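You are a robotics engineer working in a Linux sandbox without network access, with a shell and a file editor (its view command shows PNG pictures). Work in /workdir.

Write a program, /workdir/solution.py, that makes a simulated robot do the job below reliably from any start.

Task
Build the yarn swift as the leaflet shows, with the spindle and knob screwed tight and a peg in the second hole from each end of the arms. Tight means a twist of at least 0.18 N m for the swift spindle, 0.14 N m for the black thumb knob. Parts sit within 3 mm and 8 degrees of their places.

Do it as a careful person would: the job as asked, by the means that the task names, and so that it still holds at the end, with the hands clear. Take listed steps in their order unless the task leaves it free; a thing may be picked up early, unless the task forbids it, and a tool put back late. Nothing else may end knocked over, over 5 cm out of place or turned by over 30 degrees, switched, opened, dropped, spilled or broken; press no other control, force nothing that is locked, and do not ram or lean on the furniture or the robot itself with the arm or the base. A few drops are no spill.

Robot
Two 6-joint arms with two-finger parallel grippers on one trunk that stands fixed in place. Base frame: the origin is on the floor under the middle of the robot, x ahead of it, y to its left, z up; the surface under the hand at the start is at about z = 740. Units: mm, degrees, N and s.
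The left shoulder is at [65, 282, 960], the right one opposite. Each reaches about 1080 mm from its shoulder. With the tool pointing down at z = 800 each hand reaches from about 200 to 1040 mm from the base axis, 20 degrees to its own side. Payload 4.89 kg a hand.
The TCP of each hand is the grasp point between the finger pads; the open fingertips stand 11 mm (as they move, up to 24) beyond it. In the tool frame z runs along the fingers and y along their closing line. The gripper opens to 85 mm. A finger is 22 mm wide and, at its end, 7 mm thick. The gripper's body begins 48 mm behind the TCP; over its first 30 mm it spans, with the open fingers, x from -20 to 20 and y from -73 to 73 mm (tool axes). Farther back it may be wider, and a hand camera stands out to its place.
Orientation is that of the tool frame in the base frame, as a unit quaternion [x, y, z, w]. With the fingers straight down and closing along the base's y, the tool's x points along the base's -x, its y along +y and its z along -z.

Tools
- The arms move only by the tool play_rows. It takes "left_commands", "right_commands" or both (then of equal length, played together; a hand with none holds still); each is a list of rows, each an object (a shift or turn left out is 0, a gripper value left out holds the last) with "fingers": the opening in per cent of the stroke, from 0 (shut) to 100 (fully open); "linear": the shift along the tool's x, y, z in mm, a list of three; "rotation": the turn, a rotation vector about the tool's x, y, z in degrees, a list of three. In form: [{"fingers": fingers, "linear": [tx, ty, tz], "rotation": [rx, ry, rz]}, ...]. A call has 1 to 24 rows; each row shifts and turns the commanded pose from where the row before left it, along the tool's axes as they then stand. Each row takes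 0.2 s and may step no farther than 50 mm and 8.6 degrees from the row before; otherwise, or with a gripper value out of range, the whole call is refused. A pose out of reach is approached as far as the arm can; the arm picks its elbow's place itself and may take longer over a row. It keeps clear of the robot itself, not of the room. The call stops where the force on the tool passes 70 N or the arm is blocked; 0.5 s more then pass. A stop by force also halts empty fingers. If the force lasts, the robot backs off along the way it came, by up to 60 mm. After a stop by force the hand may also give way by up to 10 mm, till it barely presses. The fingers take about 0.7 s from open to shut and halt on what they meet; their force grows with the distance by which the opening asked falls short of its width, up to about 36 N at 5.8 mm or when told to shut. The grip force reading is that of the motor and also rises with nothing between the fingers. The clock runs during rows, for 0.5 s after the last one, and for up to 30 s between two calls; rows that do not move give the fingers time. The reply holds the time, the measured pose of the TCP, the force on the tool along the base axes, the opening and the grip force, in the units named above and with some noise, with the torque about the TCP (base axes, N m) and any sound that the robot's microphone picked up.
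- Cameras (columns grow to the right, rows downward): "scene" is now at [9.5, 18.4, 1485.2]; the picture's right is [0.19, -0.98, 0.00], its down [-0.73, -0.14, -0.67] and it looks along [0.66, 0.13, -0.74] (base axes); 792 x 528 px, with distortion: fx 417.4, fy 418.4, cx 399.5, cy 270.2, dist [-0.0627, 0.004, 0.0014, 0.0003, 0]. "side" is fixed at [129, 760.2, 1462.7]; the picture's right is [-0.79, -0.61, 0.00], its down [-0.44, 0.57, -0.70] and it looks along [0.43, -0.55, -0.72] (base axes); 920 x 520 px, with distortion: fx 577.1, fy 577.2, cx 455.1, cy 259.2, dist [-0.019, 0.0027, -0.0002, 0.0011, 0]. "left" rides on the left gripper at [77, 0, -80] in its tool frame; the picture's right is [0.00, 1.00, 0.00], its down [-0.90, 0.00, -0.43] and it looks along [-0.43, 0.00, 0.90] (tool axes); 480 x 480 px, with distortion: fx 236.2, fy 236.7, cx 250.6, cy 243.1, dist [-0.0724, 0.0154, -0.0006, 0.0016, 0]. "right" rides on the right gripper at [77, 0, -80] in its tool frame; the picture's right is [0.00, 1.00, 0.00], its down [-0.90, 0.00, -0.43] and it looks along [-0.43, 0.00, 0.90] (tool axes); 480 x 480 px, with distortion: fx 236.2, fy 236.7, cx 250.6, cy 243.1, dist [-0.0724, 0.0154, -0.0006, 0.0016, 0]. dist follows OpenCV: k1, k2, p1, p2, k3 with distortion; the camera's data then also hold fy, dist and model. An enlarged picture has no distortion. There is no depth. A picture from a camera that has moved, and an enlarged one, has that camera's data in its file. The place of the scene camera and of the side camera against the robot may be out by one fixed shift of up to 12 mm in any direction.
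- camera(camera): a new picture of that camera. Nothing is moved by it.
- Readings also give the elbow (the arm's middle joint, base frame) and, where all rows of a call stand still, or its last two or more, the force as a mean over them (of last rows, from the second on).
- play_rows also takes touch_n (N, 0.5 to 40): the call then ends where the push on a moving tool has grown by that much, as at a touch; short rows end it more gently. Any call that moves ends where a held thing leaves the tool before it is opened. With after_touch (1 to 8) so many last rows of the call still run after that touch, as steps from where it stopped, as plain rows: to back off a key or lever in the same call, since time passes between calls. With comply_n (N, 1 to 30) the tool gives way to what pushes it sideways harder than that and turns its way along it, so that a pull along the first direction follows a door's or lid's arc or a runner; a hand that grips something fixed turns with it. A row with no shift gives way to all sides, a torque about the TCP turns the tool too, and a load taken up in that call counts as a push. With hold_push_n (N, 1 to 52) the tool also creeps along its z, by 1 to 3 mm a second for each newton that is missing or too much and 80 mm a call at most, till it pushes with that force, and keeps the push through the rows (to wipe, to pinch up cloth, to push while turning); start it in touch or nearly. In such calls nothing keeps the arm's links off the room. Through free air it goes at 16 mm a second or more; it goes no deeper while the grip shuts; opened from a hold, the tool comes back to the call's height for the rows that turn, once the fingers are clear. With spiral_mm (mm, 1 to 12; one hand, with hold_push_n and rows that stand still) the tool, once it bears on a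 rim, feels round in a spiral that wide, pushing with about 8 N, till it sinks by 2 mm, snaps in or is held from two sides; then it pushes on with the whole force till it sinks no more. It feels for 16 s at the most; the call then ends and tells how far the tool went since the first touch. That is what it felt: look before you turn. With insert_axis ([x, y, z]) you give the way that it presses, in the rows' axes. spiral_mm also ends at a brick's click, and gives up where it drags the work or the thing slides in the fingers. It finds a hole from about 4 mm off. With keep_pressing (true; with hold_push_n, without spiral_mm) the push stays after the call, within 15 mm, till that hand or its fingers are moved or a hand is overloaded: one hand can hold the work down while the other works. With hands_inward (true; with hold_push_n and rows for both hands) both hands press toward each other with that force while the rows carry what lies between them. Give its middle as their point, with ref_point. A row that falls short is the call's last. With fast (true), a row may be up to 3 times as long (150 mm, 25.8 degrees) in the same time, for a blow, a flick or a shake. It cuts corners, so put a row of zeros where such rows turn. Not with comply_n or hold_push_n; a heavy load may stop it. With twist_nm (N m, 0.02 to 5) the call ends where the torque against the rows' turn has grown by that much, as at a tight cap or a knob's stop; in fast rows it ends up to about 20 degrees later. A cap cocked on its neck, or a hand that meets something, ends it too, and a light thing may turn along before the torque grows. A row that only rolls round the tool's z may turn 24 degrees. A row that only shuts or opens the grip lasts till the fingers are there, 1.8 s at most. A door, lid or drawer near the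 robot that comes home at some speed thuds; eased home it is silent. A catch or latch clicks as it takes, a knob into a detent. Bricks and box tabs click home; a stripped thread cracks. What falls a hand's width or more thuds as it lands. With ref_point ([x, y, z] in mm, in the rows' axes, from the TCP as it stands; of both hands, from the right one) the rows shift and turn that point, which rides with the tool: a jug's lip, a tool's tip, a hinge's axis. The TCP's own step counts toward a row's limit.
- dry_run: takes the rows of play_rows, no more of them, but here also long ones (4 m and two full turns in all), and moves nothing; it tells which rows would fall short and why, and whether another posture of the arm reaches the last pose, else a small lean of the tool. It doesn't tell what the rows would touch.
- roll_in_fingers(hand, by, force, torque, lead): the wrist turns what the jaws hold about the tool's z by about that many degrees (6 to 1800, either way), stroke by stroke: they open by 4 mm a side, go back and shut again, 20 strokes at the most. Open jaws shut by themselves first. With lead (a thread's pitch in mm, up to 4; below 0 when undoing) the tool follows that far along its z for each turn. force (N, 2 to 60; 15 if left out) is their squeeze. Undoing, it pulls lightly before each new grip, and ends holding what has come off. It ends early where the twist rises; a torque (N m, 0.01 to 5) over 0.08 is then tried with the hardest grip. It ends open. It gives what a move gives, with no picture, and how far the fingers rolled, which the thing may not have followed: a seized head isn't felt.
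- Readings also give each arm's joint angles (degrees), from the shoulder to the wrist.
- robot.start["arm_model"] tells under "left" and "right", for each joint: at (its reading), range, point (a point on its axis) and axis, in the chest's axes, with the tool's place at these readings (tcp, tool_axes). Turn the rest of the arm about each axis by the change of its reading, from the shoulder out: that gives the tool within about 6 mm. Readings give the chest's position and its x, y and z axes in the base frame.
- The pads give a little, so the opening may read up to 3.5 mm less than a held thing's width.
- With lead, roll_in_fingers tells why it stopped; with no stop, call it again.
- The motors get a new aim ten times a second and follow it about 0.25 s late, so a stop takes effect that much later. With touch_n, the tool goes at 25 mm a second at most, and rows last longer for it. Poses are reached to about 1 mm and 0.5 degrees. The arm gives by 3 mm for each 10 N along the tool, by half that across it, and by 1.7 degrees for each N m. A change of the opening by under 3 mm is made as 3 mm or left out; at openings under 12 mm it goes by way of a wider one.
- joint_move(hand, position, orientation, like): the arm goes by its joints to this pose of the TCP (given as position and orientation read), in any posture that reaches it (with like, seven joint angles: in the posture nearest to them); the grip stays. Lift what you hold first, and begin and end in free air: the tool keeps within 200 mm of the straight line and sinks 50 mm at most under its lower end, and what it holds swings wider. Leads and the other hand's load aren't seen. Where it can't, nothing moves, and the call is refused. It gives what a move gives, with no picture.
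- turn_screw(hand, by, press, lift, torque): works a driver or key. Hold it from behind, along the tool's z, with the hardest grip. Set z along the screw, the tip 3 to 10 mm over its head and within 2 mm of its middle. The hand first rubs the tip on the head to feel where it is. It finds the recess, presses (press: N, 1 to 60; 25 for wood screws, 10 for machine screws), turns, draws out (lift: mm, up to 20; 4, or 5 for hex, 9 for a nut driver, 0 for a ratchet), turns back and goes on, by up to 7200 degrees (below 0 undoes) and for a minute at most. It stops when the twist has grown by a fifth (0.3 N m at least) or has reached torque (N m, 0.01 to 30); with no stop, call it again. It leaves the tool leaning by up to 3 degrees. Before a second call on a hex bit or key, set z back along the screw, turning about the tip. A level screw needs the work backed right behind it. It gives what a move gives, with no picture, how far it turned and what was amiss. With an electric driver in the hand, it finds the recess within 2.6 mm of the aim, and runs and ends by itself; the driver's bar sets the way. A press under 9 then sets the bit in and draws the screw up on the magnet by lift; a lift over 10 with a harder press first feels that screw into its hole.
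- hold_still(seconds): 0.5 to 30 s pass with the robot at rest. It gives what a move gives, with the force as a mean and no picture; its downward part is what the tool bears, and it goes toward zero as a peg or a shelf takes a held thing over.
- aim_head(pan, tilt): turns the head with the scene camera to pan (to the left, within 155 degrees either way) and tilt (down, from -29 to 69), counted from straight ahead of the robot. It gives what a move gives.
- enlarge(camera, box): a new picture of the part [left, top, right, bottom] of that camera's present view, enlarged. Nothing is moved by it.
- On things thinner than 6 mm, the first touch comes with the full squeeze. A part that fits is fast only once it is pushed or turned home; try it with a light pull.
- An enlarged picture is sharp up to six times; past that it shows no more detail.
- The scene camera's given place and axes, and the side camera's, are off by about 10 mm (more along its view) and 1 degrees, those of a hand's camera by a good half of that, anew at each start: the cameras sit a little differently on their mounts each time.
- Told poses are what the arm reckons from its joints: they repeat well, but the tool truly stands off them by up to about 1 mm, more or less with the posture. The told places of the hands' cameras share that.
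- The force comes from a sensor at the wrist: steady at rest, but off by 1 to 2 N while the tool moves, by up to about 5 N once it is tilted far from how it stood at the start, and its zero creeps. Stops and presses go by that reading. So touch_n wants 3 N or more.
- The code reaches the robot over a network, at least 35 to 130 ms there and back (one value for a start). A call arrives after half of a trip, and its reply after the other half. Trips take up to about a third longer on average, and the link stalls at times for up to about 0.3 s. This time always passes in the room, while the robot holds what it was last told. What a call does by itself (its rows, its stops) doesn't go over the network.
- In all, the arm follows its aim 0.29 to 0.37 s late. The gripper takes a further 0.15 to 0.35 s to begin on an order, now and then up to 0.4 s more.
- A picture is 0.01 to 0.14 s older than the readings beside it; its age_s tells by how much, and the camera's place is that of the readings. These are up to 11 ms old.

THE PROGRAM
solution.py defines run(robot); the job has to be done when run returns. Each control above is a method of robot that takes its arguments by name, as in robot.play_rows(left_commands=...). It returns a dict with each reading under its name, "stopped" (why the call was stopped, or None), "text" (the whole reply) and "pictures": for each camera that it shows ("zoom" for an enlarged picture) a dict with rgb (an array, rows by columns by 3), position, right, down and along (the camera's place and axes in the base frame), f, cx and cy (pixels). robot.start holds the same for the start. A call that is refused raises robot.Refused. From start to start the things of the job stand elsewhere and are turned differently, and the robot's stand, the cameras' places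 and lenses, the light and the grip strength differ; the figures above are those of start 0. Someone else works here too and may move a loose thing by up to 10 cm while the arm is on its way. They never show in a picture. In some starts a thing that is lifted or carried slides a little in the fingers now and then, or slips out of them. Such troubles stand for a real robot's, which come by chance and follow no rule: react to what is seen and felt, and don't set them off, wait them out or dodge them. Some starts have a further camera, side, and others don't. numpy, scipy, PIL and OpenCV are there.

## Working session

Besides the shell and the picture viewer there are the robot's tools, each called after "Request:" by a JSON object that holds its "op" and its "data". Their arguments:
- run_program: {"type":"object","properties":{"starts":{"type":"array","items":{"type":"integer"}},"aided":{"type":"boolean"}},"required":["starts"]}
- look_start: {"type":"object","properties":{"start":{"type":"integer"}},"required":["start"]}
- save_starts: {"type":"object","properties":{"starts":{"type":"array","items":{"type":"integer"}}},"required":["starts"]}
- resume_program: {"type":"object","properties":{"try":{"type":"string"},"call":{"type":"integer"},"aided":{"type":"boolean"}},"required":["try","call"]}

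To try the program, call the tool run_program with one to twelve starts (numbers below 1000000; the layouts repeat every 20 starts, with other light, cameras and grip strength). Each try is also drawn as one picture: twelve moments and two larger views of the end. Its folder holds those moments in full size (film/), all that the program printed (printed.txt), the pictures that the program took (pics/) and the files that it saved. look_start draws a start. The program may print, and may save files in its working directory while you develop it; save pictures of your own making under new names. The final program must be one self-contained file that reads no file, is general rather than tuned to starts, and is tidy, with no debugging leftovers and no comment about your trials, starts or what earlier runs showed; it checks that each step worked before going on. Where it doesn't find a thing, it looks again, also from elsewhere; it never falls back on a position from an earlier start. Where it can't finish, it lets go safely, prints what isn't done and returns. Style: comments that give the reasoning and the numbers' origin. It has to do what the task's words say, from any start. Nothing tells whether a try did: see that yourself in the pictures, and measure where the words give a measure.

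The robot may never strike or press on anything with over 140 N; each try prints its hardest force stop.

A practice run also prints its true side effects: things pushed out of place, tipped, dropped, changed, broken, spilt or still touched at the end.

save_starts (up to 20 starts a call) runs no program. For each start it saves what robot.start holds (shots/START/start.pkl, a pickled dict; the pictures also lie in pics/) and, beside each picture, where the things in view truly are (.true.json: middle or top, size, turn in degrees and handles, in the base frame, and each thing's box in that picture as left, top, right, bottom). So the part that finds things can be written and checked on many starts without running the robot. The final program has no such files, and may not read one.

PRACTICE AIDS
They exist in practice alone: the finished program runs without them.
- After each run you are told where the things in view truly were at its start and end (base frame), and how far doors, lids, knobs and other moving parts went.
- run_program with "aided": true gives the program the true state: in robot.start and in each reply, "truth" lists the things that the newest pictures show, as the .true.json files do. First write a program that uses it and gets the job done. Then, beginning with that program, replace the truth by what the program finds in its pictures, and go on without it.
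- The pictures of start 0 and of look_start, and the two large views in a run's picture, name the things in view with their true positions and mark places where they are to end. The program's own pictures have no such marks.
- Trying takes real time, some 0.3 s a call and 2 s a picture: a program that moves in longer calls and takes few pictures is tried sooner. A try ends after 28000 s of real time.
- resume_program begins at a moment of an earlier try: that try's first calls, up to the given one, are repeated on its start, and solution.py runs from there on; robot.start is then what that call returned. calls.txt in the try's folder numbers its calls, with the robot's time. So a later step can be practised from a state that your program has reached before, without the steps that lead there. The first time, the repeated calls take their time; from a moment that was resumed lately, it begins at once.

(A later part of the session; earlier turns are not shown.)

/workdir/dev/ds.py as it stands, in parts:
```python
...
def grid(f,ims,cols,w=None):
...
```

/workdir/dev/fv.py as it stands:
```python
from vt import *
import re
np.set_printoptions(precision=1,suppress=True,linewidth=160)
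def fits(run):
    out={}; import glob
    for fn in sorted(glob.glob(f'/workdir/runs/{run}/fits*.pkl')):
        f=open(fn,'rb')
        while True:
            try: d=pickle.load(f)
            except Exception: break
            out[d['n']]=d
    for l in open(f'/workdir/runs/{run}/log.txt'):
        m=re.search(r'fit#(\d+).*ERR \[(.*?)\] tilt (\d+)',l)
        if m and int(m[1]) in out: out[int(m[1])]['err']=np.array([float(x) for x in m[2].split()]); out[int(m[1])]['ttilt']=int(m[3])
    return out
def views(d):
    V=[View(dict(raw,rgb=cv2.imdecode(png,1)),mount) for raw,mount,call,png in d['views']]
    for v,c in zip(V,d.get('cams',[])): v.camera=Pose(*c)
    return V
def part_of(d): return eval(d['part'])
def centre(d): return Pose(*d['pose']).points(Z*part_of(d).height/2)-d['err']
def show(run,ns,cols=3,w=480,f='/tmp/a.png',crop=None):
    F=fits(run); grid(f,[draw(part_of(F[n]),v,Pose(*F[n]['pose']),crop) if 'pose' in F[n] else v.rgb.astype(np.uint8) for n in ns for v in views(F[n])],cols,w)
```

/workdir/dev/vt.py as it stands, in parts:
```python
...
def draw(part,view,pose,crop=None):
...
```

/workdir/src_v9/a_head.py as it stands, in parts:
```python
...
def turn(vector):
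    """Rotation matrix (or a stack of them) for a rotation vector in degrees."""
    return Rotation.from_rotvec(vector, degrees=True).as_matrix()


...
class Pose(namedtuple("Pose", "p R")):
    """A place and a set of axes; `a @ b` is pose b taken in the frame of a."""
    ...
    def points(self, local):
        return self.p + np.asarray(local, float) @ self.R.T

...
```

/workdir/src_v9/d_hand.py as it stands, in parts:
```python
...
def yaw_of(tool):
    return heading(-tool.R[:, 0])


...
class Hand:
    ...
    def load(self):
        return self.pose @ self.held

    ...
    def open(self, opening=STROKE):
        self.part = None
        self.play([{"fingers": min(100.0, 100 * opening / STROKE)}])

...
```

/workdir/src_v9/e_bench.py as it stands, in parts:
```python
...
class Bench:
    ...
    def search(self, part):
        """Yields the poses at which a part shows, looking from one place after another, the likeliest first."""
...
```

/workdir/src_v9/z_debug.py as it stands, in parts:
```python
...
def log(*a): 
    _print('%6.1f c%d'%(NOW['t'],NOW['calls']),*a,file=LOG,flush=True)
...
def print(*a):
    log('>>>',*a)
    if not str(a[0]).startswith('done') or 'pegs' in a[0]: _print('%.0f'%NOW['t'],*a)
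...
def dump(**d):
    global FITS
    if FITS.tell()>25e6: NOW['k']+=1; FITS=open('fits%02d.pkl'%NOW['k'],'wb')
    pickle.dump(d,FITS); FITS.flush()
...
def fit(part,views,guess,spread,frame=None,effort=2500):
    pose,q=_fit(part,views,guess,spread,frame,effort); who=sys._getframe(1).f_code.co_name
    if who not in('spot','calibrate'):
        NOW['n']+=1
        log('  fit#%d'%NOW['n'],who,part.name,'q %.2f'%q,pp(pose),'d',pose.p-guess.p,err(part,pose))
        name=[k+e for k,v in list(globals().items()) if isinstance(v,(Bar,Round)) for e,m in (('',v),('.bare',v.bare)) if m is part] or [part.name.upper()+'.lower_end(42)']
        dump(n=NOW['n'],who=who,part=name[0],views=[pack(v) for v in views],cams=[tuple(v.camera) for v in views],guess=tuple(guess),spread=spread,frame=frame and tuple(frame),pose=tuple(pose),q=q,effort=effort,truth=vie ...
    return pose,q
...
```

```bash
cd /workdir; cat dev/tw2.py; echo; sed -n '/^ *11[4-9][0-9]\./,/^ *1300/p' runs/057_start182/log.txt | cut -c1-190 | head -130
```

```text
from fv import *
import sys
for run in sys.argv[1:]:
    F=fits(run); out=[]; last=None; s0=k0=None
    for n in sorted(F):
        d=F[n]; T={k:[t for t in d.get('truth',[]) if k in t['name'].split()] for k in ('notched','spindle','knob')}
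        if not T['notched'] or not T['spindle']: continue
        f,s=T['notched'][0],T['spindle'][0]
        if np.linalg.norm(np.subtract(f['centre'],s['centre'])[:2])>8: continue
        rel=f['yaw']-s['yaw']
        if s0 is None or s['centre'][2]>815: s0=rel
        item=['%.0f/%.0f'%(wrap(rel-s0),s['centre'][2])]
        if T['knob'] and np.linalg.norm(np.subtract(f['centre'],T['knob'][0]['centre'])[:2])<60 and T['knob'][0]['centre'][2]>840:
            k=T['knob'][0]; r=s['yaw']-k['yaw']
            if k0 is None or k['centre'][2]>870: k0=r
            item.append('K%.0f/%.0f'%(wrap(r-k0),k['centre'][2]))
        if item!=last: out.append(d['who'][:6]+':'+','.join(item))
        last=item
    print(run,' '.join(out))

1144.0 c715   fit#146 <genexpr> peg q 0.67 [681.8  75.3 898.5] tilt 0.7 yaw -0.0 d [-1.3 -0.7  2.3] | ERR [ 0.3 -0.2  0.4] tilt 1
1144.0 c715   fit#147 <genexpr> peg q 0.56 [685.8  75.2 890.2] tilt 1.7 yaw 0.0 d [ 2.7 -0.9 27. ] | ERR [ 2.2 -0.6 -7.8] tilt 1
1146.0 c717   fit#148 aim peg hole q 0.59 [684.3  76.1 829. ] tilt 0.0 yaw 0.0 d [0.7 0.5 0. ] | ERR [0.6 0.3]
1146.0 c718   fit#149 watch peg hole q 0.55 [683.9  76.3 828.6] tilt 0.0 yaw 0.0 d [-0.4  0.1 -0.4] | ERR [0.3 0.4]
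1146.0 c718   fit#150 watch peg q 0.75 [683.2  75.8 855.2] tilt 0.1 yaw 0.0 d [-1.  -0.   0.7] | ERR [ 0.2 -0.3  0.2] tilt 1
1146.0 c718   fit#151 watch peg q 0.63 [682.7  75.  855.2] tilt 0.4 yaw 0.0 d [-0.5 -0.8 -0. ] | ERR [-0.3 -0.5  0.2] tilt 1
1146.0 c718   fit#152 watch peg q 0.75 [683.2  75.  854.8] tilt 0.4 yaw 0.0 d [ 0.5  0.  -0.3] | ERR [ 0.2 -0.5 -0.2] tilt 1
1146.0 c718   fit#153 watch peg q 0.62 [682.7  75.  854.8] tilt 0.4 yaw 0.0 d [-0.5  0.   0. ] | ERR [-0.3 -0.5 -0.2] tilt 1
1146.0 c718   held [ 1.5 -0.8 70.1] axis [0.  0.6]
1148.2 c720   fit#154 neighbour peg hole q 0.59 [661.6 100.3 828.3] tilt 0.0 yaw -47.8 d [ 0.5 -0.  -0.3] | ERR [-22.1  24.4]
1157.5 c726        land off [ 0.04 -0.11  0.15] calls 6
1158.5 c727        lower 826.0 off [0.3 0.1 0.5]  [ 0.4  0.1 -0.8]
1158.5 c728   fit#155 neighbour peg hole q 0.60 [661.7 100.3 828. ] tilt 0.0 yaw -47.8 d [ 0.1 -0.  -0.3] | ERR [-21.9  24.4]
1159.6 c729        lower 824.5 off [ 0.4 -0.4 -0.1]  [ 0.7  0.  -0.7]
1159.6 c730   fit#156 neighbour peg hole q 0.60 [661.9 100.3 828.5] tilt 0.0 yaw -47.8 d [ 0.3 -0.   0.3] | ERR [-22.8  25.4]
1160.7 c731   TEXT ['heard: thud, thud']
1160.7 c731        lower 822.0 off [0.1 0.1 0.3]  [ 0.1 -0.4 -1.1]
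1160.7 c732   fit#157 neighbour peg hole q 0.60 [662.5 100.3 827.7] tilt 0.0 yaw -47.8 d [ 0.9 -0.  -0.6] | ERR [-21.8  23.9]
1162.4 c733        lower 823.3 off [ 0.2 -0.   0.1]  [ 0.6 -0.2 -1.6]
1162.4 c733 >>> the peg catches in its hole; trying again
1165.1 c734   TEXT ['heard: thud']
1165.1 c734        lower 831.0 off [ 0. -0. -0.]  [ 0.5  0.1 -1.7]
1166.9 c735        lower 843.0 off [-0.1 -0.2  0.6]  [ 0.7 -0.3 -1.4]
1168.2 c737   fit#158 aim peg hole q 0.57 [684.7  76.2 829. ] tilt 0.0 yaw 0.0 d [1.1 0.6 0. ] | ERR [ 0.  -0.6]
1168.2 c738   fit#159 watch peg hole q 0.57 [684.3  76.4 828.5] tilt 0.0 yaw 0.0 d [-0.4  0.2 -0.5] | ERR [-0.4 -0.5]
1168.2 c738   fit#160 watch peg q 0.77 [683.7  76.1 852.2] tilt 0.4 yaw 0.0 d [ 0.3  0.  -1.5] | ERR [ 0.1 -0.9  0.2] tilt 0
1168.2 c738   fit#161 watch peg q 0.60 [683.7  76.8 852.2] tilt 0.5 yaw 0.0 d [-0.1  0.7  0. ] | ERR [ 0.1 -0.4  0.2] tilt 0
1168.2 c738   fit#162 watch peg q 0.76 [683.7  76.8 852.6] tilt 0.5 yaw 0.0 d [ 0.1 -0.   0.3] | ERR [ 0.1 -0.4  0.6] tilt 0
1168.2 c738   fit#163 watch peg q 0.60 [683.5  76.8 852.6] tilt 0.5 yaw 0.0 d [-0.2  0.   0. ] | ERR [-0.1 -0.4  0.6] tilt 0
1168.2 c738   held [ 1.4 -0.1 71.2] axis [-0.2  0.3]
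1170.6 c740   fit#164 neighbour peg hole q 0.58 [662.1 100.3 828.1] tilt 0.0 yaw -47.8 d [ 1.1 -0.  -0.4] | ERR [-22.5  23.4]
1207.7 c764        land off [ 0.13 -0.04 -0.36] calls 24
1208.7 c765        lower 826.0 off [-0.2 -0.1 -0.5]  [ 0.6 -0.1 -0.7]
1208.7 c766   fit#165 neighbour peg hole q 0.60 [662.2 100.3 828.2] tilt 0.0 yaw -47.8 d [ 0.1 -0.   0.1] | ERR [-22.4  23.4]
1209.8 c767        lower 824.5 off [-0.2 -0.   0. ]  [ 0.7 -0.3 -0.9]
1209.8 c768   fit#166 neighbour peg hole q 0.59 [662.2 100.3 828.2] tilt 0.0 yaw -47.8 d [ 0.1 -0.   0.1] | ERR [-22.4  23.4]
1210.9 c769        lower 822.0 off [-0.3 -0.1 -0.5]  [ 0.5 -0.3 -0.8]
1210.9 c770   fit#167 neighbour peg hole q 0.59 [662.1 100.3 828.1] tilt 0.0 yaw -47.8 d [-0.  0. -0.] | ERR [-22.5  23.4]
1212.4 c771        lower 814.0 off [ 0.1 -0.  -0.3]  [ 0.3  0.  -1.1]
1212.4 c772   fit#168 neighbour peg hole q 0.59 [662.3 100.3 828. ] tilt 0.0 yaw -47.8 d [ 0.1 -0.  -0.1] | ERR [-22.4  23.4]
1215.9 c775   fit#169 peg_is_in peg q 0.79 [684.6  75.7 812.9] tilt 0.3 yaw 0.1 d [ 1.4 -0.1  0.3] | ERR [-0.1 -0.3 -0.1] tilt 0
1215.9 c776   fit#170 peg_is_in peg q 0.80 [684.5  75.7 812.9] tilt 0.3 yaw 0.1 d [ 1.4 -0.1  0.3] | ERR [-0.2 -0.3 -0.1] tilt 0
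1220.7 c779     spot peg 800 ['0.83@686,-213', '0.22@689,17', '0.20@713,-214', '0.17@707,36', '0.17@659,-212']
1220.7 c779   survey#171 right [ 580.  -212.3 1070.2]
1225.0 c783   fit#172 measure_tall peg q 0.91 [ 685.2 -212.1  749.1] tilt 0.0 yaw 0.0 d [-0.9  0.7  2.1] | ERR [ 0.2 -0.1  2.1] tilt 0
1225.0 c783   fit#173 measure_tall peg q 0.91 [ 685.2 -212.1  749.1] tilt 0.0 yaw 0.0 d [ 0. -0.  0.] | ERR [ 0.2 -0.1  2.1] tilt 0
1225.0 c783   grasp right peg [ 685.2 -212.1  747. ] tilt 0.0 yaw 0.0 tool yaw -0 pitch 0 open 33.5 room 8.0
1228.8 c786   fit#174 pick peg q 0.90 [ 686.2 -212.5  747. ] tilt 0.0 yaw 0.0 d [ 1.  -0.4  0. ] | ERR [ 1.2 -0.5  0. ] tilt 0
1239.8 c792   shut w 15.6 [ 685.4 -213.3  817.9]
1242.7 c794   fit#175 <genexpr> peg q 0.75 [ 685.5 -211.7  832.6] tilt 1.8 yaw 0.0 d [-1.5  1.5  3.3] | ERR [ 0.5 -0.1  0.6] tilt 2
1242.7 c794   fit#176 <genexpr> peg q 0.61 [ 690.1 -211.8  823.4] tilt 2.4 yaw -0.0 d [ 3.2  1.4 27.1] | ERR [ 2.3  0.  -8.7] tilt 2
1249.8 c798   fit#177 <genexpr> peg q 0.73 [502.2  87.2 900.9] tilt 1.8 yaw 0.0 d [-1.8  1.2  3.3] | ERR [ 0.2 -0.2  0.9] tilt 2
1249.8 c798   fit#178 <genexpr> peg q 0.56 [506.8  87.4 891.7] tilt 1.8 yaw -0.0 d [ 2.9  1.3 27.1] | ERR [ 2.5  0.4 -8.4] tilt 2
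1251.8 c800   fit#179 aim peg hole q 0.59 [502.7  88.2 829. ] tilt 0.0 yaw 0.0 d [-0.1  3.6  0. ] | ERR [0.3 0.2]
1251.8 c801   fit#180 watch peg hole q 0.58 [502.3  88.4 828.5] tilt 0.0 yaw 0.0 d [-0.3  0.2 -0.5] | ERR [-0.   0.4]
1251.8 c801   fit#181 watch peg q 0.80 [502.5  84.6 854.5] tilt 0.4 yaw -0.5 d [-0.7  0.  -0.1] | ERR [ 0.8  0.5 -0.5] tilt 2
1251.8 c801   fit#182 watch peg q 0.74 [502.4  86.1 854.5] tilt 1.5 yaw -0.4 d [-0.1  1.4  0. ] | ERR [ 0.7  0.8 -0.5] tilt 2
1251.8 c801   fit#183 watch peg q 0.79 [502.3  86.1 855. ] tilt 1.5 yaw -0.4 d [-0.  -0.   0.6] | ERR [0.8 0.8 0. ] tilt 2
1251.8 c801   fit#184 watch peg q 0.74 [502.1  86.1 855. ] tilt 1.5 yaw -0.4 d [-0.3  0.  -0. ] | ERR [0.5 0.8 0. ] tilt 2
1251.8 c801   held [ 0.8  1.4 70.5] axis [-0.8 -1.3]
1254.1 c803   fit#185 neighbour peg hole q 0.61 [528.1 107.1 826.3] tilt 0.0 yaw 42.2 d [ 1.1  0.1 -2.1] | ERR [25.7 19.1]
1257.3 c805        land off [ 0.02 -0.17  0.13] calls 2
1258.3 c806        lower 826.0 off [ 0.2  0.1 -0.1]  [ 0.6 -0.4 -1.1]
1258.3 c807   fit#186 neighbour peg hole q 0.60 [528.1 107.1 826.4] tilt 0.0 yaw 42.2 d [-0. -0.  0.] | ERR [25.7 19.1]
1259.4 c808        lower 824.5 off [ 0.   0.  -0.2]  [ 0.5 -0.1 -1.5]
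1259.4 c809   fit#187 neighbour peg hole q 0.61 [528.  107.1 826.4] tilt 0.0 yaw 42.2 d [-0. -0.  0.] | ERR [25.6 19. ]
1260.5 c810        lower 822.0 off [0.  0.1 0.3]  [ 0.7 -0.5 -1.2]
1260.5 c811   fit#188 neighbour peg hole q 0.60 [528.1 107.1 826.4] tilt 0.0 yaw 42.2 d [-0. -0.  0.] | ERR [25.7 19.1]
1262.0 c812        lower 814.0 off [ 0.3  0.3 -0.4]  [ 0.6 -0.2 -1.4]
1262.0 c813   fit#189 neighbour peg hole q 0.58 [528.  107.1 826.4] tilt 0.0 yaw 42.2 d [-0. -0.  0.] | ERR [25.6 19. ]
1268.2 c818   fit#190 peg_is_in peg q 0.87 [502.3  85.  811.9] tilt 0.1 yaw 0.1 d [-0.2  0.2 -0.5] | ERR [-0.5 -3.  -1.1] tilt 0
1268.2 c819   fit#191 peg_is_in peg q 0.86 [502.2  85.  811.9] tilt 0.2 yaw 0.1 d [-0.3  0.2 -0.5] | ERR [-0.6 -3.  -1.1] tilt 0
1270.5 c821   fit#192 check dark arm q 0.58 [599.4 171.7 811. ] tilt 0.0 yaw 40.8 d [1.7 1.1 0. ] | ERR [ 0.4 -0.3  0. ] tilt 0 dyaw -0.2
1270.5 c823   fit#193 check dark arm q 0.58 [599.3 171.7 811. ] tilt 0.0 yaw 40.8 d [-0.1  0.   0. ] | ERR [ 0.3 -0.3  0. ] tilt 0 dyaw -0.2
1270.5 c824   fit#194 check pale arm q 0.47 [598.4 171.5 811. ] tilt 0.0 yaw -48.2 d [-0.9 -0.1  0. ] | ERR [-0.6 -0.5  0. ] tilt 0 dyaw -0.2
1278.9 c828   fit#195 peg_is_in peg q 0.15 [694.5 254.5 815. ] tilt 1.0 yaw -0.4 d [-0.5 -0.9  2.5] | ERR [-77.4  91.5 119. ] tilt 89
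1285.1 c832   fit#196 peg_is_in peg q 0.15 [696.7 260.5 815. ] tilt 7.4 yaw 0.0 d [1.3 5.3 2. ] | ERR [-67.5  97.4 118.5] tilt 89
1285.1 c832 >>> a peg has come out of its hole
1289.0 c835   fit#197 peg_is_in peg q 0.12 [515.4 264.7 819. ] tilt 3.3 yaw 1.2 d [ 2.7 -2.4  6.6] | ERR [ 15.5 176.6   6. ] tilt 0
1292.5 c839   fit#198 peg_is_in peg q 0.09 [509.1 260.  810.6] tilt 5.9 yaw 0.0 d [-3.9 -6.9 -2.4] | ERR [  0.7 172.5  -2.7] tilt 0
1292.5 c839 >>> a peg has come out of its hole
1301.2 c843   fit#199 peg_is_in peg q 0.82 [684.4  76.2 812.9] tilt 0.2 yaw 0.1 d [ 0.9 -0.2  0.5] | ERR [-0.4  0.2 -0.1] tilt 0
1301.2 c844   fit#200 peg_is_in peg q 0.84 [684.3  76.2 812.9] tilt 0.3 yaw 0.1 d [ 0.7 -0.2  0.4] | ERR [-0.5  0.2 -0.1] tilt 0
1304.8 c847   fit#201 peg_is_in peg q 0.88 [502.1  87.8 813. ] tilt 0.2 yaw 0.1 d [ 0.9 -0.2  0.5] | ERR [-0.7 -0.2 -0. ] tilt 0
1304.8 c848   fit#202 peg_is_in peg q 0.88 [502.2  87.8 813. ] tilt 0.2 yaw 0.1 d [ 1.  -0.2  0.5] | ERR [-0.6 -0.2  0. ] tilt 0
1308.6 c851   fit#203 peg_is_in peg q 0.16 [694.5 254.3 815.5] tilt 1.0 yaw -0.4 d [-0.5 -1.1  3. ] | ERR [-77.5  91.3 119.5] tilt 89
1314.8 c855   fit#204 peg_is_in peg q 0.17 [693.2 258.  814.7] tilt 9.0 yaw -0.0 d [-2.1  2.8  1.7] | ERR [-69.5  95.4 118.1] tilt 89
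1318.9 c858     spot peg 800 []
1318.9 c858   survey#205 right [ 598.2  170.8 1069.7]
1318.9 c858     spot peg lying ['0.62@769,160', '0.48@769,162', '0.45@754,174', '0.31@789,145', '0.22@703,14']
1324.4 c862   fit#206 <genexpr> peg q 0.76 [730.8 197.9 747.9] tilt 88.1 yaw -41.4 d [ 3.6  4.6 -8. ] | ERR [-0.4 -0.1  0.7] tilt 89
1324.4 c862   fit#207 <genexpr> peg q 0.38 [809.4 126.8 748.9] tilt 89.2 yaw 137.0 d [-0.4  0.  -7.1] | ERR [-0.3  0.   0.6] tilt 89
1324.4 c862   fit#208 <genexpr> peg q 0.76 [730.8 197.8 748. ] tilt 88.1 yaw -41.3 d [ 3.6  4.6 -8. ] | ERR [-0.4 -0.1  0.7] tilt 89
1324.4 c862   fit#209 <genexpr> peg q 0.38 [809.3 126.8 749.1] tilt 89.2 yaw 137.0 d [-0.5  0.  -6.9] | ERR [-0.4 -0.   0.8] tilt 89
1324.4 c862   grasp left peg [730.8 197.9 747.9] tilt 88.1 yaw -41.4 tool yaw -41 pitch 0 open 31.5 room 8.0
1324.4 c862   grasp right peg [730.8 197.9 747.9] tilt 88.1 yaw -41.4 tool yaw -21 pitch -15 open 33.5 room 8.0
1331.7 c866     spot peg 800 []
1331.7 c866   survey#210 right [ 448.4  -79.5 1069.5]
1331.7 c866   clear place [ 546. -106.  746.]
1340.0 c870   fit#211 pick peg q 0.72 [731.1 198.  747.9] tilt 88.1 yaw -40.9 d [0.3 0.1 0. ] | ERR [0.2 0.3 0.7] tilt 89
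1348.1 c875   shut w 15.3 [776.4 159.  766.2]
1363.8 c881        l {'touch_n': 4} STOP p [ 545.8 -113.5  771.8] yaw -90.2 F [ 0.7 -0.8  1.3] Tz 0.01 w 15.3
1382.9 c890     spot peg 800 []
1382.9 c890   survey#212 right [ 545.9 -113.2 1069.6]
1382.9 c890     spot peg lying ['0.45@706,23', '0.45@544,-107', '0.43@706,21', '0.38@545,-121', '0.35@545,-86']
1390.0 c894   fit#213 <genexpr> peg q 0.30 [683.4 -24.5 748.1] tilt 88.1 yaw 62.3 d [-0.6  0.6 -4.8] | ERR [ -5.9 -13.6   0.8] tilt 89
1390.0 c894   fit#214 <genexpr> peg q 0.72 [736.1  83.6 749.2] tilt 89.5 yaw -114.4 d [ 7.3 12.5 -3.6] | ERR [ 0.3 -0.7  0.7] tilt 89
1390.0 c894   fit#215 <genexpr> peg q 0.33 [690.6 -11.9 750.2] tilt 90.3 yaw 63.3 d [ 6.6 13.1 -2.6] | ERR [ 0.5 -0.6  1. ] tilt 89
1390.0 c894   fit#216 <genexpr> peg q 0.72 [736.2  83.6 749.2] tilt 89.5 yaw -114.4 d [ 7.3 12.5 -3.6] | ERR [ 0.3 -0.7  0.7] tilt 89
1390.0 c894   grasp left peg [736.2  83.6 749.2] tilt 89.5 yaw -114.4 tool yaw -114 pitch 45 open 31.5 room 8.0
1390.0 c894   grasp right peg [736.2  83.6 749.2] tilt 89.5 yaw -114.4 tool yaw -114 pitch 45 open 31.5 room 8.0
1426.0 c906   MOVED 0 [-45.   53.6   0. ]
1430.5 c909     spot peg 800 ['0.31@466,181']
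1430.5 c909   survey#217 right [ 545.9 -114.1 1069.3]
1430.5 c909     spot peg lying ['0.57@706,24', '0.48@710,29', '0.44@545,-107', '0.39@545,-120', '0.37@721,55']
1436.3 c913   fit#218 <genexpr> peg q 0.76 [735.7  83.7 749. ] tilt 89.5 yaw -114.2 d [ 3.2 13.9 -6.9] | ERR [-0.1 -0.6  0.5] tilt 89
1436.3 c913   fit#219 <genexpr> peg q 0.33 [685.5  -9.  749.3] tilt 88.5 yaw 64.0 d [ 6.5 12.7 -6.7] | ERR [-5.3  2.6  1.7] tilt 89
1436.3 c913   fit#220 <genexpr> peg q 0.75 [735.7  83.7 749. ] tilt 89.5 yaw -114.2 d [ 3.2 13.9 -7. ] | ERR [-0.1 -0.6  0.5] tilt 89
1436.3 c913   fit#221 <genexpr> peg q 0.33 [685.4  -9.  749.4] tilt 88.6 yaw 64.0 d [ 6.4 12.7 -6.5] | ERR [-5.3  2.6  1.8] tilt 89
1436.3 c913   grasp left peg [735.7  83.7 749. ] tilt 89.5 yaw -114.2 tool yaw 66 pitch -15 open 31.5 room 8.0
1436.3 c913   grasp right peg [735.7  83.7 749. ] tilt 89.5 yaw -114.2 tool yaw 66 pitch -15 open 31.5 room 8.0
1443.9 c917     spot peg 800 ['0.36@490,160', '0.21@509,179']
1443.9 c917   survey#222 right [ 403.7  -26.  1069. ]
1443.9 c917   clear place [530.  26. 740.]
1454.8 c922   fit#223 pick peg q 0.83 [735.8  84.1 749. ] tilt 89.5 yaw -114.3 d [0.1 0.4 0. ] | ERR [-0.  -0.2  0.5] tilt 89
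1464.2 c928   shut w 15.3 [709.6  26.5 769.3]
1477.5 c934        l {'touch_n': 4} STOP p [530.1  15.2 769. ] yaw 89.8 F [ 0.5 -2.3  0.7] Tz -0.01 w 15.3
1497.0 c943     spot peg 800 ['0.34@471,167', '0.17@520,-15']
1497.0 c943   survey#224 right [ 529.3   15.8 1069.1]
1497.0 c943     spot peg lying ['0.51@545,-107', '0.50@529,26', '0.48@545,-118', '0.41@545,-87', '0.40@529,11']
```

```bash
cd /workdir; for s in 175 182 183 172; do echo "== $s"; grep -E "yaws|twist 0" runs/057_start$s/log.txt | cut -c1-150; done
```

```text
== 175
 383.3 c232   yaws [('notched', -46.0), ('pale', -10.0), ('spindle', -85.0), ('knob', -169.0)]
 419.2 c256   twist 0.28
 441.9 c275   twist 0.27
 464.8 c294   twist 0.28
 487.7 c307   yaws [('notched', -46.0), ('pale', -10.0), ('spindle', -99.0), ('knob', -169.0)]
 522.3 c330   twist 0.31
 545.5 c348   twist 0.27
 565.9 c365   twist 0.32
1018.2 c652   twist 0.28
1022.1 c656   yaws [('notched', -46.0), ('pale', -48.0), ('spindle', -104.0), ('knob', -53.0)]
== 182
 404.4 c234   yaws [('notched', -47.0), ('pale', -8.0), ('spindle', -76.0), ('knob', -168.0)]
 444.2 c259   twist 0.25
 468.1 c278   twist 0.27
 489.4 c295   twist 0.32
 977.5 c588   twist 0.25
 981.7 c592   yaws [('notched', -48.0), ('pale', -52.0), ('spindle', -94.0), ('knob', -63.0)]
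== 183
 388.8 c236   yaws [('notched', -52.0), ('pale', 3.0), ('spindle', -86.0), ('knob', -13.0)]
 425.1 c259   twist 0.33
 447.2 c277   twist 0.34
 470.3 c295   twist 0.30
 964.8 c608   twist 0.28
 968.8 c612   yaws [('notched', -53.0), ('pale', -54.0), ('spindle', -111.0), ('knob', 105.0)]
== 172
 364.2 c222   yaws [('notched', -135.0), ('pale', -5.0), ('spindle', -84.0), ('knob', 35.0)]
 399.6 c245   twist 0.38
 422.4 c264   twist 0.37
 444.4 c283   twist 0.44
 910.0 c577   twist 0.29
 913.7 c581   yaws [('notched', -136.0), ('pale', 38.0), ('spindle', -109.0), ('knob', -161.0)]
```

```bash
cd /workdir; awk '$1>=680 && $1<=800' runs/057_start176/log.txt | grep -v spot | cut -c1-180 | head -80
```

```text
 687.2 c409   survey#82 right [ 604.5 -278.7 1070.1]
 692.8 c413   fit#83 measure_disc brass washer q 0.69 [ 694.1 -382.8  739.5] tilt 0.0 yaw 0.0 d [ 2.  -0.  -3.5] | ERR [ 0.1  0.2 -0. ] tilt 0
 692.8 c413   fit#84 measure_disc brass washer q 0.69 [ 694.2 -382.8  739.5] tilt 0.3 yaw -0.0 d [ 2.   0.  -3.2] | ERR [ 0.1  0.2 -0. ] tilt 0
 692.8 c413   fit#85 measure_disc brass washer q 0.69 [ 694.2 -382.8  739.4] tilt 0.4 yaw -0.0 d [ 0.  0. -0.] | ERR [ 0.1  0.2 -0.1] tilt 0
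 692.8 c413   grasp right brass washer [ 694.1 -382.8  740. ] tilt 0.0 yaw -0.0 tool yaw 90 pitch -20 open 40 room 8.0
 699.7 c416   fit#86 pick brass washer q 0.63 [ 693.9 -383.4  740. ] tilt 0.0 yaw -0.0 d [-0.2 -0.6  0. ] | ERR [-0.1 -0.4  0.5] tilt 0
 706.0 c420   shut w 24.0 [ 693.5 -391.3  767.7]
 714.2 c424   fit#87 measure_grip brass washer q 0.65 [620.8  52.3 873. ] tilt 1.1 yaw -90.7 d [ 2.   0.3 -1. ] | ERR [ 0.7  0.3 -1.5] tilt 0
 714.2 c424   held [ 0.8 -0.1 30.3] axis [-19.   -0.1]
 714.2 c425   fit#88 check dark arm q 0.60 [569.5  51.3 811. ] tilt 0.0 yaw 43.1 d [-1.8 -0.3  0. ] | ERR [-1.5 -0.7  0. ] tilt 0 dyaw 0.1
 714.2 c426   fit#89 aim rod's tip q 0.73 [569.8  52.5 850. ] tilt 0.0 yaw 0.0 d [0.3 1.1 0. ] | ERR [-0.2  0.5]
 719.5 c429        land off [ 0.19 -0.14  0.1 ] calls 2
 722.4 c430        r {'touch_n': 5} STOP p [560.7  52.7 876.7] yaw -0.1 F [0.9 0.1 1.1] Tz 0.07 w 24.0
 722.4 c430        lower 841.0 off [0.4 0.2 6.9] STOP [0.9 0.1 1.1]
 722.4 c430 >>> the brass washer stopped 19 mm short; trying again
 724.7 c431        lower 864.0 off [-0.4  0.4 -0.6]  [ 0.3 -0.2 -0.8]
 727.6 c434   fit#90 measure_grip brass washer q 0.66 [615.3  50.3 874. ] tilt 0.5 yaw -90.7 d [ 0.7  0.3 -0.4] | ERR [ 2.2  0.4 -1.5] tilt 1
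 727.6 c434   held [ 0.2  0.2 30.9] axis [-18.8  -0.1]
 727.6 c435   fit#91 check dark arm q 0.58 [569.5  51.2 811. ] tilt 0.0 yaw 43.1 d [ 0.  -0.1  0. ] | ERR [-1.5 -0.8  0. ] tilt 0 dyaw 0.1
 727.6 c436   fit#92 aim rod's tip q 0.71 [569.8  52.4 850. ] tilt 0.0 yaw 0.0 d [0.3 1.2 0. ] | ERR [-0.2  0.4]
 733.0 c439        land off [-0.17 -0.24  0.29] calls 2
 735.9 c440        r {'touch_n': 5} STOP p [561.1  51.9 876.1] yaw 0.3 F [ 1.   0.  -0.4] Tz 0.06 w 24.0
 735.9 c440        lower 841.0 off [ 0.5 -0.2  5.8] STOP [ 1.   0.  -0.4]
 735.9 c440 >>> the brass washer stopped 18 mm short; trying again
 738.3 c441        lower 864.0 off [-0.4 -0.2  0.5]  [ 0.2  0.1 -0.8]
 741.1 c444   fit#93 measure_grip brass washer q 0.66 [614.6  51.  875. ] tilt 0.5 yaw -90.7 d [ 0.  -0.3 -0.3] | ERR [ 1.6 -0.  -1.5] tilt 1
 741.1 c444   held [ 0.3 -0.1 31.2] axis [-18.6  -0.1]
 741.1 c445   fit#94 check dark arm q 0.58 [568.7  51.1 811. ] tilt 0.0 yaw 43.1 d [-0.8 -0.1  0. ] | ERR [-1.3 -0.9  0. ] tilt 0 dyaw 0.1
 741.1 c446   fit#95 aim rod's tip q 0.72 [569.2  52.4 850. ] tilt 0.0 yaw 0.0 d [0.4 1.3 0. ] | ERR [-0.8  0.4]
 746.6 c449        land off [ 0.2   0.08 -0.33] calls 2
 749.3 c450        r {'touch_n': 5} STOP p [558.8  52.2 878.3] yaw 0.2 F [0.8 0.1 0.7] Tz 0.06 w 24.0
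 749.3 c450        lower 841.0 off [ 0.1 -0.2  7.7] STOP [0.8 0.1 0.7]
 749.3 c450 >>> the brass washer stopped 20 mm short; trying again
 751.6 c451        lower 864.0 off [ 0.5  0.1 -0.2]  [ 1.   0.3 -0.9]
 754.5 c454   fit#96 measure_grip brass washer q 0.66 [614.4  50.7 874.7] tilt 0.1 yaw -90.3 d [ 0.1 -0.   0.1] | ERR [ 2.4 -0.3 -1.8] tilt 1
 754.5 c454   held [ 0.1 -0.1 31.1] axis [-18.6  -0.1]
 754.5 c455   fit#97 check dark arm q 0.60 [568.8  51.1 811. ] tilt 0.0 yaw 43.1 d [0. 0. 0.] | ERR [-1.2 -0.9  0. ] tilt 0 dyaw 0.1
 754.5 c456   fit#98 aim rod's tip q 0.71 [569.2  52.3 850. ] tilt 0.0 yaw 0.0 d [0.4 1.3 0. ] | ERR [-0.8  0.3]
 763.0 c461        land off [ 0.13  0.19 -0.3 ] calls 4
 765.7 c462        r {'touch_n': 5} STOP p [560.4  52.8 877. ] yaw -0.2 F [ 3.1 -0.3  0.7] Tz 0.08 w 24.0
 765.7 c462        lower 841.0 off [ 0.7 -0.6  6.5] STOP [ 3.1 -0.3  0.7]
 765.7 c462 >>> the brass washer stopped 19 mm short; trying again
 768.0 c463        lower 864.0 off [-0.1  0.1 -0.1]  [ 0.6  0.2 -0.7]
 770.9 c466   fit#99 measure_grip brass washer q 0.66 [613.6  51.2 875.1] tilt 0.1 yaw -90.7 d [-0.1  0.1  0. ] | ERR [ 1.6  0.2 -1.4] tilt 1
 770.9 c466   held [ 0.2 -0.  31.1] axis [-18.5  -0.1]
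 770.9 c467   fit#100 check dark arm q 0.60 [568.8  51.  811. ] tilt 0.0 yaw 43.1 d [ 0. -0.  0.] | ERR [-1.2 -1.   0. ] tilt 0 dyaw 0.1
 770.9 c468   fit#101 aim rod's tip q 0.71 [569.1  52.3 850. ] tilt 0.0 yaw 0.0 d [0.4 1.3 0. ] | ERR [0.1 0.3]
 779.3 c473        land off [ 0.11  0.04 -0.28] calls 4
 781.9 c474        r {'touch_n': 5} STOP p [558.9  51.3 878.8] yaw 0.4 F [1.1 0.7 1. ] Tz 0.04 w 23.5
 781.9 c474        lower 841.0 off [ 0.1 -0.1  8.3] STOP [1.1 0.7 1. ]
 781.9 c474 >>> the brass washer stopped 20 mm short; trying again
 784.0 c475        lower 864.0 off [ 0.   0.  -0.6]  [ 0.2  0.5 -1.4]
 786.9 c478   fit#102 measure_grip brass washer q 0.64 [614.5  51.2 875. ] tilt 0.1 yaw -90.1 d [ 0.4  0.4 -0.3] | ERR [ 2.5  0.2 -1.5] tilt 2
 786.9 c478   held [-0.1  0.4 31.5] axis [-18.5  -0.1]
 786.9 c479   fit#103 check dark arm q 0.60 [569.   51.5 811. ] tilt 0.0 yaw 43.1 d [0.2 0.4 0. ] | ERR [-1.  -0.5  0. ] tilt 0 dyaw 0.1
 786.9 c480   fit#104 aim rod's tip q 0.71 [569.1  52.6 850. ] tilt 0.0 yaw 0.0 d [0.2 1.1 0. ] | ERR [0.1 0.6]
 788.8 c481   STOPPED stopped in row 3 (right hand): the held thing left the tool; the commanded pose is now the measured one
 788.8 c481   TEXT ['heard: thud']
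 788.8 c481 >>> the brass washer slipped out of the fingers; starting this step again
 795.7 c487   fit#105 is_seated brass washer q 0.12 [569.4  52.  835.6] tilt 0.0 yaw 0.0 d [0.5 0.5 3.6] | ERR [-77.6  11.   96.1] tilt 0
 798.0 c489   fit#106 check dark arm q 0.62 [569.   51.3 811. ] tilt 0.0 yaw 43.0 d [ 0.1 -0.2  0. ] | ERR [-1.  -0.7  0. ] tilt 0 dyaw 0.0
 798.0 c489 >>> the brass washer is not in its place
```

```bash
cd /workdir; awk '$1>=155 && $1<=260' runs/057_start177/log.txt | grep -v spot | cut -c1-180 | head -64
```

```text
 156.2 c101   survey#12 left [ 684.4  364.5 1138.5]
 162.0 c105   fit#13 measure_bar cross foot q 0.71 [687.8 284.5 745.6] tilt 1.5 yaw 2.4 d [-0.1  1.6  1.3] | ERR [-0.1  0.2 -0.4] tilt 0 dyaw 0.4
 162.0 c105   grasp left cross foot [687.9 283.9 746. ] tilt 0.0 yaw 2.4 tool yaw 2 pitch 0 open 52 room 3.0
 165.6 c108   fit#14 pick cross foot q 0.84 [687.5 284.7 746. ] tilt 0.0 yaw 2.3 d [-0.4  0.8  0. ] | ERR [-0.5  0.7  0. ] tilt 0 dyaw 0.3
 165.6 c108   fit#15 pick cross foot q 0.84 [687.5 284.7 746. ] tilt 0.0 yaw 2.3 d [0. 0. 0.] | ERR [-0.5  0.7  0. ] tilt 0 dyaw 0.3
 172.6 c112   shut w 40.0 [723.4 286.  772.4]
 176.9 c115   fit#16 measure_grip cross foot q 0.54 [616.1  95.8 788.4] tilt 0.4 yaw 45.1 d [-0.4 -0.3 -0.5] | ERR [-0.8 -0.1 -0.6] tilt 0 dyaw 0.1
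 176.9 c115   held [36.3  0.1 27. ] axis [-0.3 -0.1]
 176.9 c116   fit#17 check notched foot q 0.63 [654.4  56.8 740. ] tilt 0.0 yaw -45.0 d [-0.1 -0.2  0. ] | ERR [0.4 0.8 0. ] tilt 0 dyaw -0.0
 181.7 c119        land off [ 0.16  0.04 -0.17] calls 2
 184.6 c120        l {'touch_n': 5} STOP p [680.7  82.9 788.3] yaw 44.7 F [ 0.2 -0.4 -1.6] Tz 0.01 w 40.0
 184.6 c120        lower 748.0 off [ 0.6  0.5 13.3] STOP [ 0.2 -0.4 -1.6]
 184.6 c120 >>> the cross foot stopped 21 mm short; trying again
 186.8 c121        lower 778.0 off [-0.1  0.3 -0.1]  [-0.2 -0.7 -1.8]
 188.3 c123   fit#18 measure_grip cross foot q 0.54 [615.2  95.8 788.4] tilt 0.2 yaw 44.9 d [ 0.1 -0.1 -0.2] | ERR [-0.8 -0.3 -0.6] tilt 0 dyaw -0.1
 188.3 c123   held [36.4 -0.1 27.1] axis [-0.6 -0.1]
 188.3 c124   fit#19 check notched foot q 0.62 [654.3  56.8 740. ] tilt 0.0 yaw -45.1 d [-0.1 -0.   0. ] | ERR [0.3 0.8 0. ] tilt 0 dyaw -0.1
 195.9 c129        land off [ 0.31 -0.03  0.12] calls 4
 198.9 c130        l {'touch_n': 5} STOP p [680.8  83.1 787.8] yaw 45.0 F [ 0.1  0.1 -1.5] Tz -0.01 w 40.0
 198.9 c130        lower 748.0 off [ 0.7  0.1 12.4] STOP [ 0.1  0.1 -1.5]
 198.9 c130 >>> the cross foot stopped 20 mm short; trying again
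 201.2 c131        lower 778.0 off [0.3 0.2 0.3]  [-0.2 -0.3 -1.6]
 202.7 c133   fit#20 measure_grip cross foot q 0.53 [614.9  95.6 787.9] tilt 0.5 yaw 45.2 d [-0.2  0.1 -0.5] | ERR [-0.1  0.5 -1.1] tilt 1 dyaw 0.2
 202.7 c133   held [36.4  0.2 27.6] axis [-0.3 -0.1]
 202.7 c134   fit#21 check notched foot q 0.63 [654.2  56.4 740. ] tilt 0.0 yaw -45.1 d [-0.1 -0.4  0. ] | ERR [0.2 0.4 0. ] tilt 0 dyaw -0.1
 207.4 c137        land off [-0.14 -0.04  0.29] calls 2
 212.1 c138        l {'touch_n': 5} STOP p [680.3  81.4 777.3] yaw 44.0 F [-0.1  0.7 -0.3] Tz 0.01 w 40.0
 212.1 c138        lower 748.0 off [0.3 0.3 1.5] STOP [-0.1  0.7 -0.3]
 212.1 c138 >>> the cross foot stopped 9 mm short; trying again
 215.2 c139        lower 778.0 off [0.4 0.5 0.9]  [-0.2 -0.6 -2.1]
 216.6 c141   fit#22 measure_grip cross foot q 0.52 [615.3  95.2 788.8] tilt 0.2 yaw 44.9 d [-0. -0.  0.] | ERR [-0.7  0.2 -1.2] tilt 0 dyaw -0.1
 216.6 c141   held [36.5  0.2 27.6] axis [-0.6 -0.1]
 216.6 c142   fit#23 check notched foot q 0.61 [654.3  56.6 740. ] tilt 0.0 yaw -45.1 d [0.1 0.2 0. ] | ERR [0.3 0.6 0. ] tilt 0 dyaw -0.1
 221.4 c145        land off [-0.01  0.11 -0.03] calls 2
 226.2 c146        l {'touch_n': 5} STOP p [680.3  83.4 778. ] yaw 45.1 F [ 0.2 -0.6  0.2] Tz 0.02 w 40.0
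 226.2 c146        lower 748.0 off [ 0.4 -0.2  2.5] STOP [ 0.2 -0.6  0.2]
 226.2 c146 >>> the cross foot stopped 10 mm short; trying again
 229.2 c147        lower 778.0 off [ 0.3  0.6 -0.2]  [ 0.3 -0.2 -1.6]
 230.7 c149   fit#24 measure_grip cross foot q 0.54 [615.9  95.4 790. ] tilt 0.1 yaw 45.2 d [0.4 0.1 0.4] | ERR [-0.1  0.4 -1. ] tilt 0 dyaw 0.2
 230.7 c149   held [36.1 -0.1 27.2] axis [-0.5 -0.1]
 230.7 c150   fit#25 check notched foot q 0.63 [654.   56.9 740. ] tilt 0.0 yaw -45.1 d [-0.4  0.2  0. ] | ERR [-0.   0.9  0. ] tilt 0 dyaw -0.1
 236.9 c154        land off [-0.02 -0.15 -0.15] calls 3
 241.5 c155        l {'touch_n': 5} STOP p [680.4  81.3 777.8] yaw 44.2 F [-0.2  0.3  0.4] Tz 0.01 w 40.0
 241.5 c155        lower 748.0 off [0.5 0.4 2.2] STOP [-0.2  0.3  0.4]
 241.5 c155 >>> the cross foot stopped 10 mm short; trying again
 244.6 c156        lower 778.0 off [ 0.6  0.6 -0. ]  [-0.2 -0.7 -1.7]
 246.0 c158   fit#26 measure_grip cross foot q 0.54 [614.1  95.1 789.1] tilt 0.2 yaw 44.9 d [-0.4 -0.4  0.2] | ERR [-0.9  0.1 -0.9] tilt 0 dyaw -0.1
 246.0 c158   held [36.7 -0.1 27. ] axis [-0.6 -0.1]
 246.0 c159   fit#27 check notched foot q 0.62 [654.3  56.6 740. ] tilt 0.0 yaw -45.1 d [ 0.4 -0.3  0. ] | ERR [0.3 0.6 0. ] tilt 0 dyaw -0.1
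 250.9 c162        land off [-0.06 -0.26  0.07] calls 2
 255.4 c163        lower 748.0 off [ 0.6 -0.4 -0.5]  [-0.4 -0.1 -1. ]
 256.8 c164        lower 744.0 off [ 0.5 -0.2 -0.8]  [-0.2 -0.4 -1. ]
 258.3 c165        lower 740.0 off [ 0.6 -0.3 -0.1]  [-0.4 -0.1 -0.3]
```

```bash
cd /workdir; python3 - <<'EOF'
import re,glob,numpy as np,collections
np.set_printoptions(precision=2,suppress=True,linewidth=160)
E=collections.defaultdict(list); N=collections.defaultdict(list)
for f in sorted(glob.glob('runs/04[8]_start*/log.txt')+glob.glob('runs/05[1-7]_start*/log.txt')):
    cnt=collections.defaultdict(list); last=None; seen=set()
    for l in open(f):
        m=re.search(r'fit#\d+ measure_grip (.*?) q ([\d.]+) \[(.*?)\] tilt ([\d.]+) yaw (\S+).*ERR \[(.*?)\] tilt (\d+)',l)
        if m: last=(m[1],np.array([float(x) for x in m[6].split()]),float(m[5]))
        m=re.search(r'held \[.*\] axis \[\s*(\S+)',l)
        if m and last and last[0] not in seen:
            seen.add(last[0]); name,e,yaw=last; pitch=round(float(m[1])/10)*10
            a=np.radians(120 if 'knob' in name else ((yaw+90)%180-90) if ('foot' in name or 'arm' in name) else 0)
            e=np.array([e[0]*np.cos(a)+e[1]*np.sin(a),-e[0]*np.sin(a)+e[1]*np.cos(a),e[2]])
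            if np.abs(e).max()<6: E[name,pitch].append(e)
        m=re.search(r'>>> the (.*) stopped (\d+)',l)
        if m: cnt[m[1]].append(int(m[2]))
    for k,v in cnt.items(): N[k].append((f.split('/')[1],v))
for k in sorted(E): v=np.array(E[k]); print(k,len(v),v.mean(0),v.std(0))
for k in N: print(k,[(r[:3]+r[9:],len(v)) for r,v in N[k]])
EOF
```

```text
('brass washer', -20) 3 [ 1.4   0.07 -1.07] [0.54 0.21 0.31]
('brass washer', -10) 5 [ 1.16 -0.06 -1.04] [0.77 0.37 0.39]
('brass washer', 0) 38 [ 0.61 -0.   -0.77] [0.66 0.51 0.53]
('brass washer', 10) 1 [ 0.8 -0.1 -1.3] [0. 0. 0.]
('brass washer', 20) 2 [ 0.    0.1  -0.75] [0.2  0.2  0.15]
('cross foot', 0) 64 [-0.39 -0.04 -0.19] [0.55 0.49 0.58]
('dark arm', 0) 50 [-0.43 -0.07 -0.12] [0.5  0.51 0.57]
('notched foot', -10) 2 [-0.04  0.29  0.25] [0.8  0.48 0.25]
('notched foot', 0) 68 [-0.49 -0.11  0.32] [0.5  0.57 0.94]
('nylon ring', -20) 1 [ 1.4 -0.8 -0.2] [0. 0. 0.]
('nylon ring', -10) 2 [ 1.2 -0.2 -0.8] [0.8 0.2 0.5]
('nylon ring', 0) 43 [ 0.5  -0.1  -0.36] [0.57 0.47 0.53]
('nylon ring', 10) 4 [-0.2  -0.2  -0.25] [0.58 0.33 0.52]
('pale arm', 0) 50 [-0.13 -0.07 -0.06] [0.5  0.56 0.6 ]
('spacer', 0) 50 [ 0.1  -0.01  0.2 ] [0.65 0.49 0.52]
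('thumb knob', -10) 6 [ 0.97 -0.06 -1.28] [0.47 0.37 0.33]
('thumb knob', 0) 38 [ 0.42  0.14 -0.81] [0.56 0.54 0.96]
('thumb knob', 10) 2 [-0.84  0.14  0.3 ] [1.33 0.3  1.4 ]
('thumb knob', 20) 1 [-1.24  0.25  2.1 ] [0. 0. 0.]
('thumb knob', 30) 1 [-2.15  0.08 -1.8 ] [0. 0. 0.]
cross foot [('04862', 3), ('04865', 4), ('05199', 15), ('052113', 2), ('052114', 1), ('054157', 1), ('057173', 2), ('057175', 1), ('057177', 5)]
thumb knob [('05189', 1), ('05194', 15), ('05195', 15)]
nylon ring [('054143', 1)]
brass washer [('054159', 1), ('057176', 5)]
```

```bash
cd /workdir; cat > dev/bias.py <<'EOF'
import re,glob,sys,numpy as np,collections
np.set_printoptions(precision=2,suppress=True,linewidth=160)
E=collections.defaultdict(list); O=collections.defaultdict(list)
for f in sorted(sum((glob.glob('/workdir/runs/%s_start*/log.txt'%a) for a in sys.argv[1:]),[])):
    last=None; tgt=None; seen=set(); pend=None
    for l in open(f):
        m=re.search(r'fit#\d+ (measure_grip|watch) (.*?) q ([\d.]+) \[(.*?)\] tilt ([\d.]+) yaw (\S+).*ERR \[(.*?)\] tilt (\d+)',l)
        if m: last=(m[2],np.array([float(x) for x in m[7].split()]),float(m[6]))
        m=re.search(r'fit#\d+ (aim|check notched).*ERR \[(.*?)\]',l)
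        if m: tgt=np.array([float(x) for x in m[2].split()])[:2]
        if 'land off' in l and last and tgt is not None and (last[0] not in seen or last[0]=='peg'):
            seen.add(last[0]); name,e,yaw=last; e=e-np.r_[tgt,0]
            a=np.radians(120 if 'knob' in name else ((yaw+90)%180-90) if ('foot' in name or 'arm' in name) else 0)
            R=np.array([[np.cos(a),np.sin(a),0],[-np.sin(a),np.cos(a),0],[0,0,1]]); pend=(name,R)
            if np.abs(e).max()<6: E[name].append(R@e)
        m=re.search(r'lower \S+ off \[(.*?)\]',l)
        if m and pend: O[pend[0]].append(pend[1]@[float(x) for x in m[1].split()]); pend=None
for k in sorted(E): v=np.array(E[k]); o=np.array(O[k])[:,:2]; print('%14s'%k,len(v),v.mean(0),v.std(0),'drift',o.mean(0),o.std(0))
EOF
python3 dev/bias.py 048 051 052 054 057
```

```text
  brass washer 49 [ 0.67 -0.16 -0.83] [0.53 0.45 0.51] drift [-0.01 -0.01] [0.23 0.2 ]
    cross foot 55 [-0.32  0.09 -0.2 ] [0.44 0.41 0.52] drift [0.19 0.02] [0.34 0.26]
      dark arm 50 [-0.47 -0.22 -0.12] [0.5  0.38 0.57] drift [ 0.08 -0.06] [0.32 0.29]
    nylon ring 50 [ 0.51 -0.26 -0.36] [0.49 0.45 0.53] drift [0.03 0.07] [0.24 0.19]
      pale arm 50 [-0.14 -0.21 -0.06] [0.41 0.58 0.6 ] drift [0.22 0.  ] [0.31 0.27]
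           peg 190 [-0.16 -0.01  0.01] [0.65 0.66 0.31] drift [0.   0.01] [0.21 0.2 ]
        spacer 50 [ 0.06 -0.09  0.2 ] [0.6  0.46 0.52] drift [-0.09  0.05] [0.33 0.2 ]
       spindle 50 [0.25 0.03 0.75] [0.54 0.5  0.4 ] drift [0.21 0.04] [0.26 0.19]
    thumb knob 45 [ 0.22  0.01 -0.88] [0.78 0.41 0.85] drift [0.01 0.01] [0.22 0.26]
```

```bash
cd /workdir/dev; cat > gb.py <<'EOF'
from fv import *
import glob,collections
np.set_printoptions(precision=2)
if not os.path.exists('/tmp/grips.pkl'):
    D=collections.defaultdict(list)
    for r in sorted(glob.glob('/workdir/runs/057_start*')+glob.glob('/workdir/runs/051_start*')):
        F=fits(r.split('/')[-1]); seen=set()
        for n in sorted(F):
            d=F[n]
            if d['who']=='measure_grip' and d['part'] not in seen and 'err' in d and np.abs(d['err']).max()<4: seen.add(d['part']); d['run']=r; D[d['part']].append(d)
    pickle.dump(dict(D),open('/tmp/grips.pkl','wb'))
D=pickle.load(open('/tmp/grips.pkl','rb'))
def test(name,part,tag=''):
    out=[]
    for d in D[name]:
        fr=Pose(*d['frame']); p,q=fit(part,views(d),Pose(*d['guess']),d['spread'],fr,2500)
        e=p.points(Z*part.height/2)-centre(d); a=yaw_of(fr); out.append(np.r_[turn(-Z*a)@e,q,(turn(-Z*a)@p.axis)[0]*57.3])
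    out=np.array(out); print(name,tag,len(out),out.mean(0),out.std(0),flush=True)
if __name__=='__main__':
    grid('/tmp/a.png',[draw(eval(k),views(d)[0],Pose(*d['pose'])) for k in ('CROSS_FOOT','DARK_ARM','PALE_ARM','WASHER','RING','KNOB') for d in D[k][17:18]],3,640)
EOF
python3 gb.py
```

```text
(no output)
```

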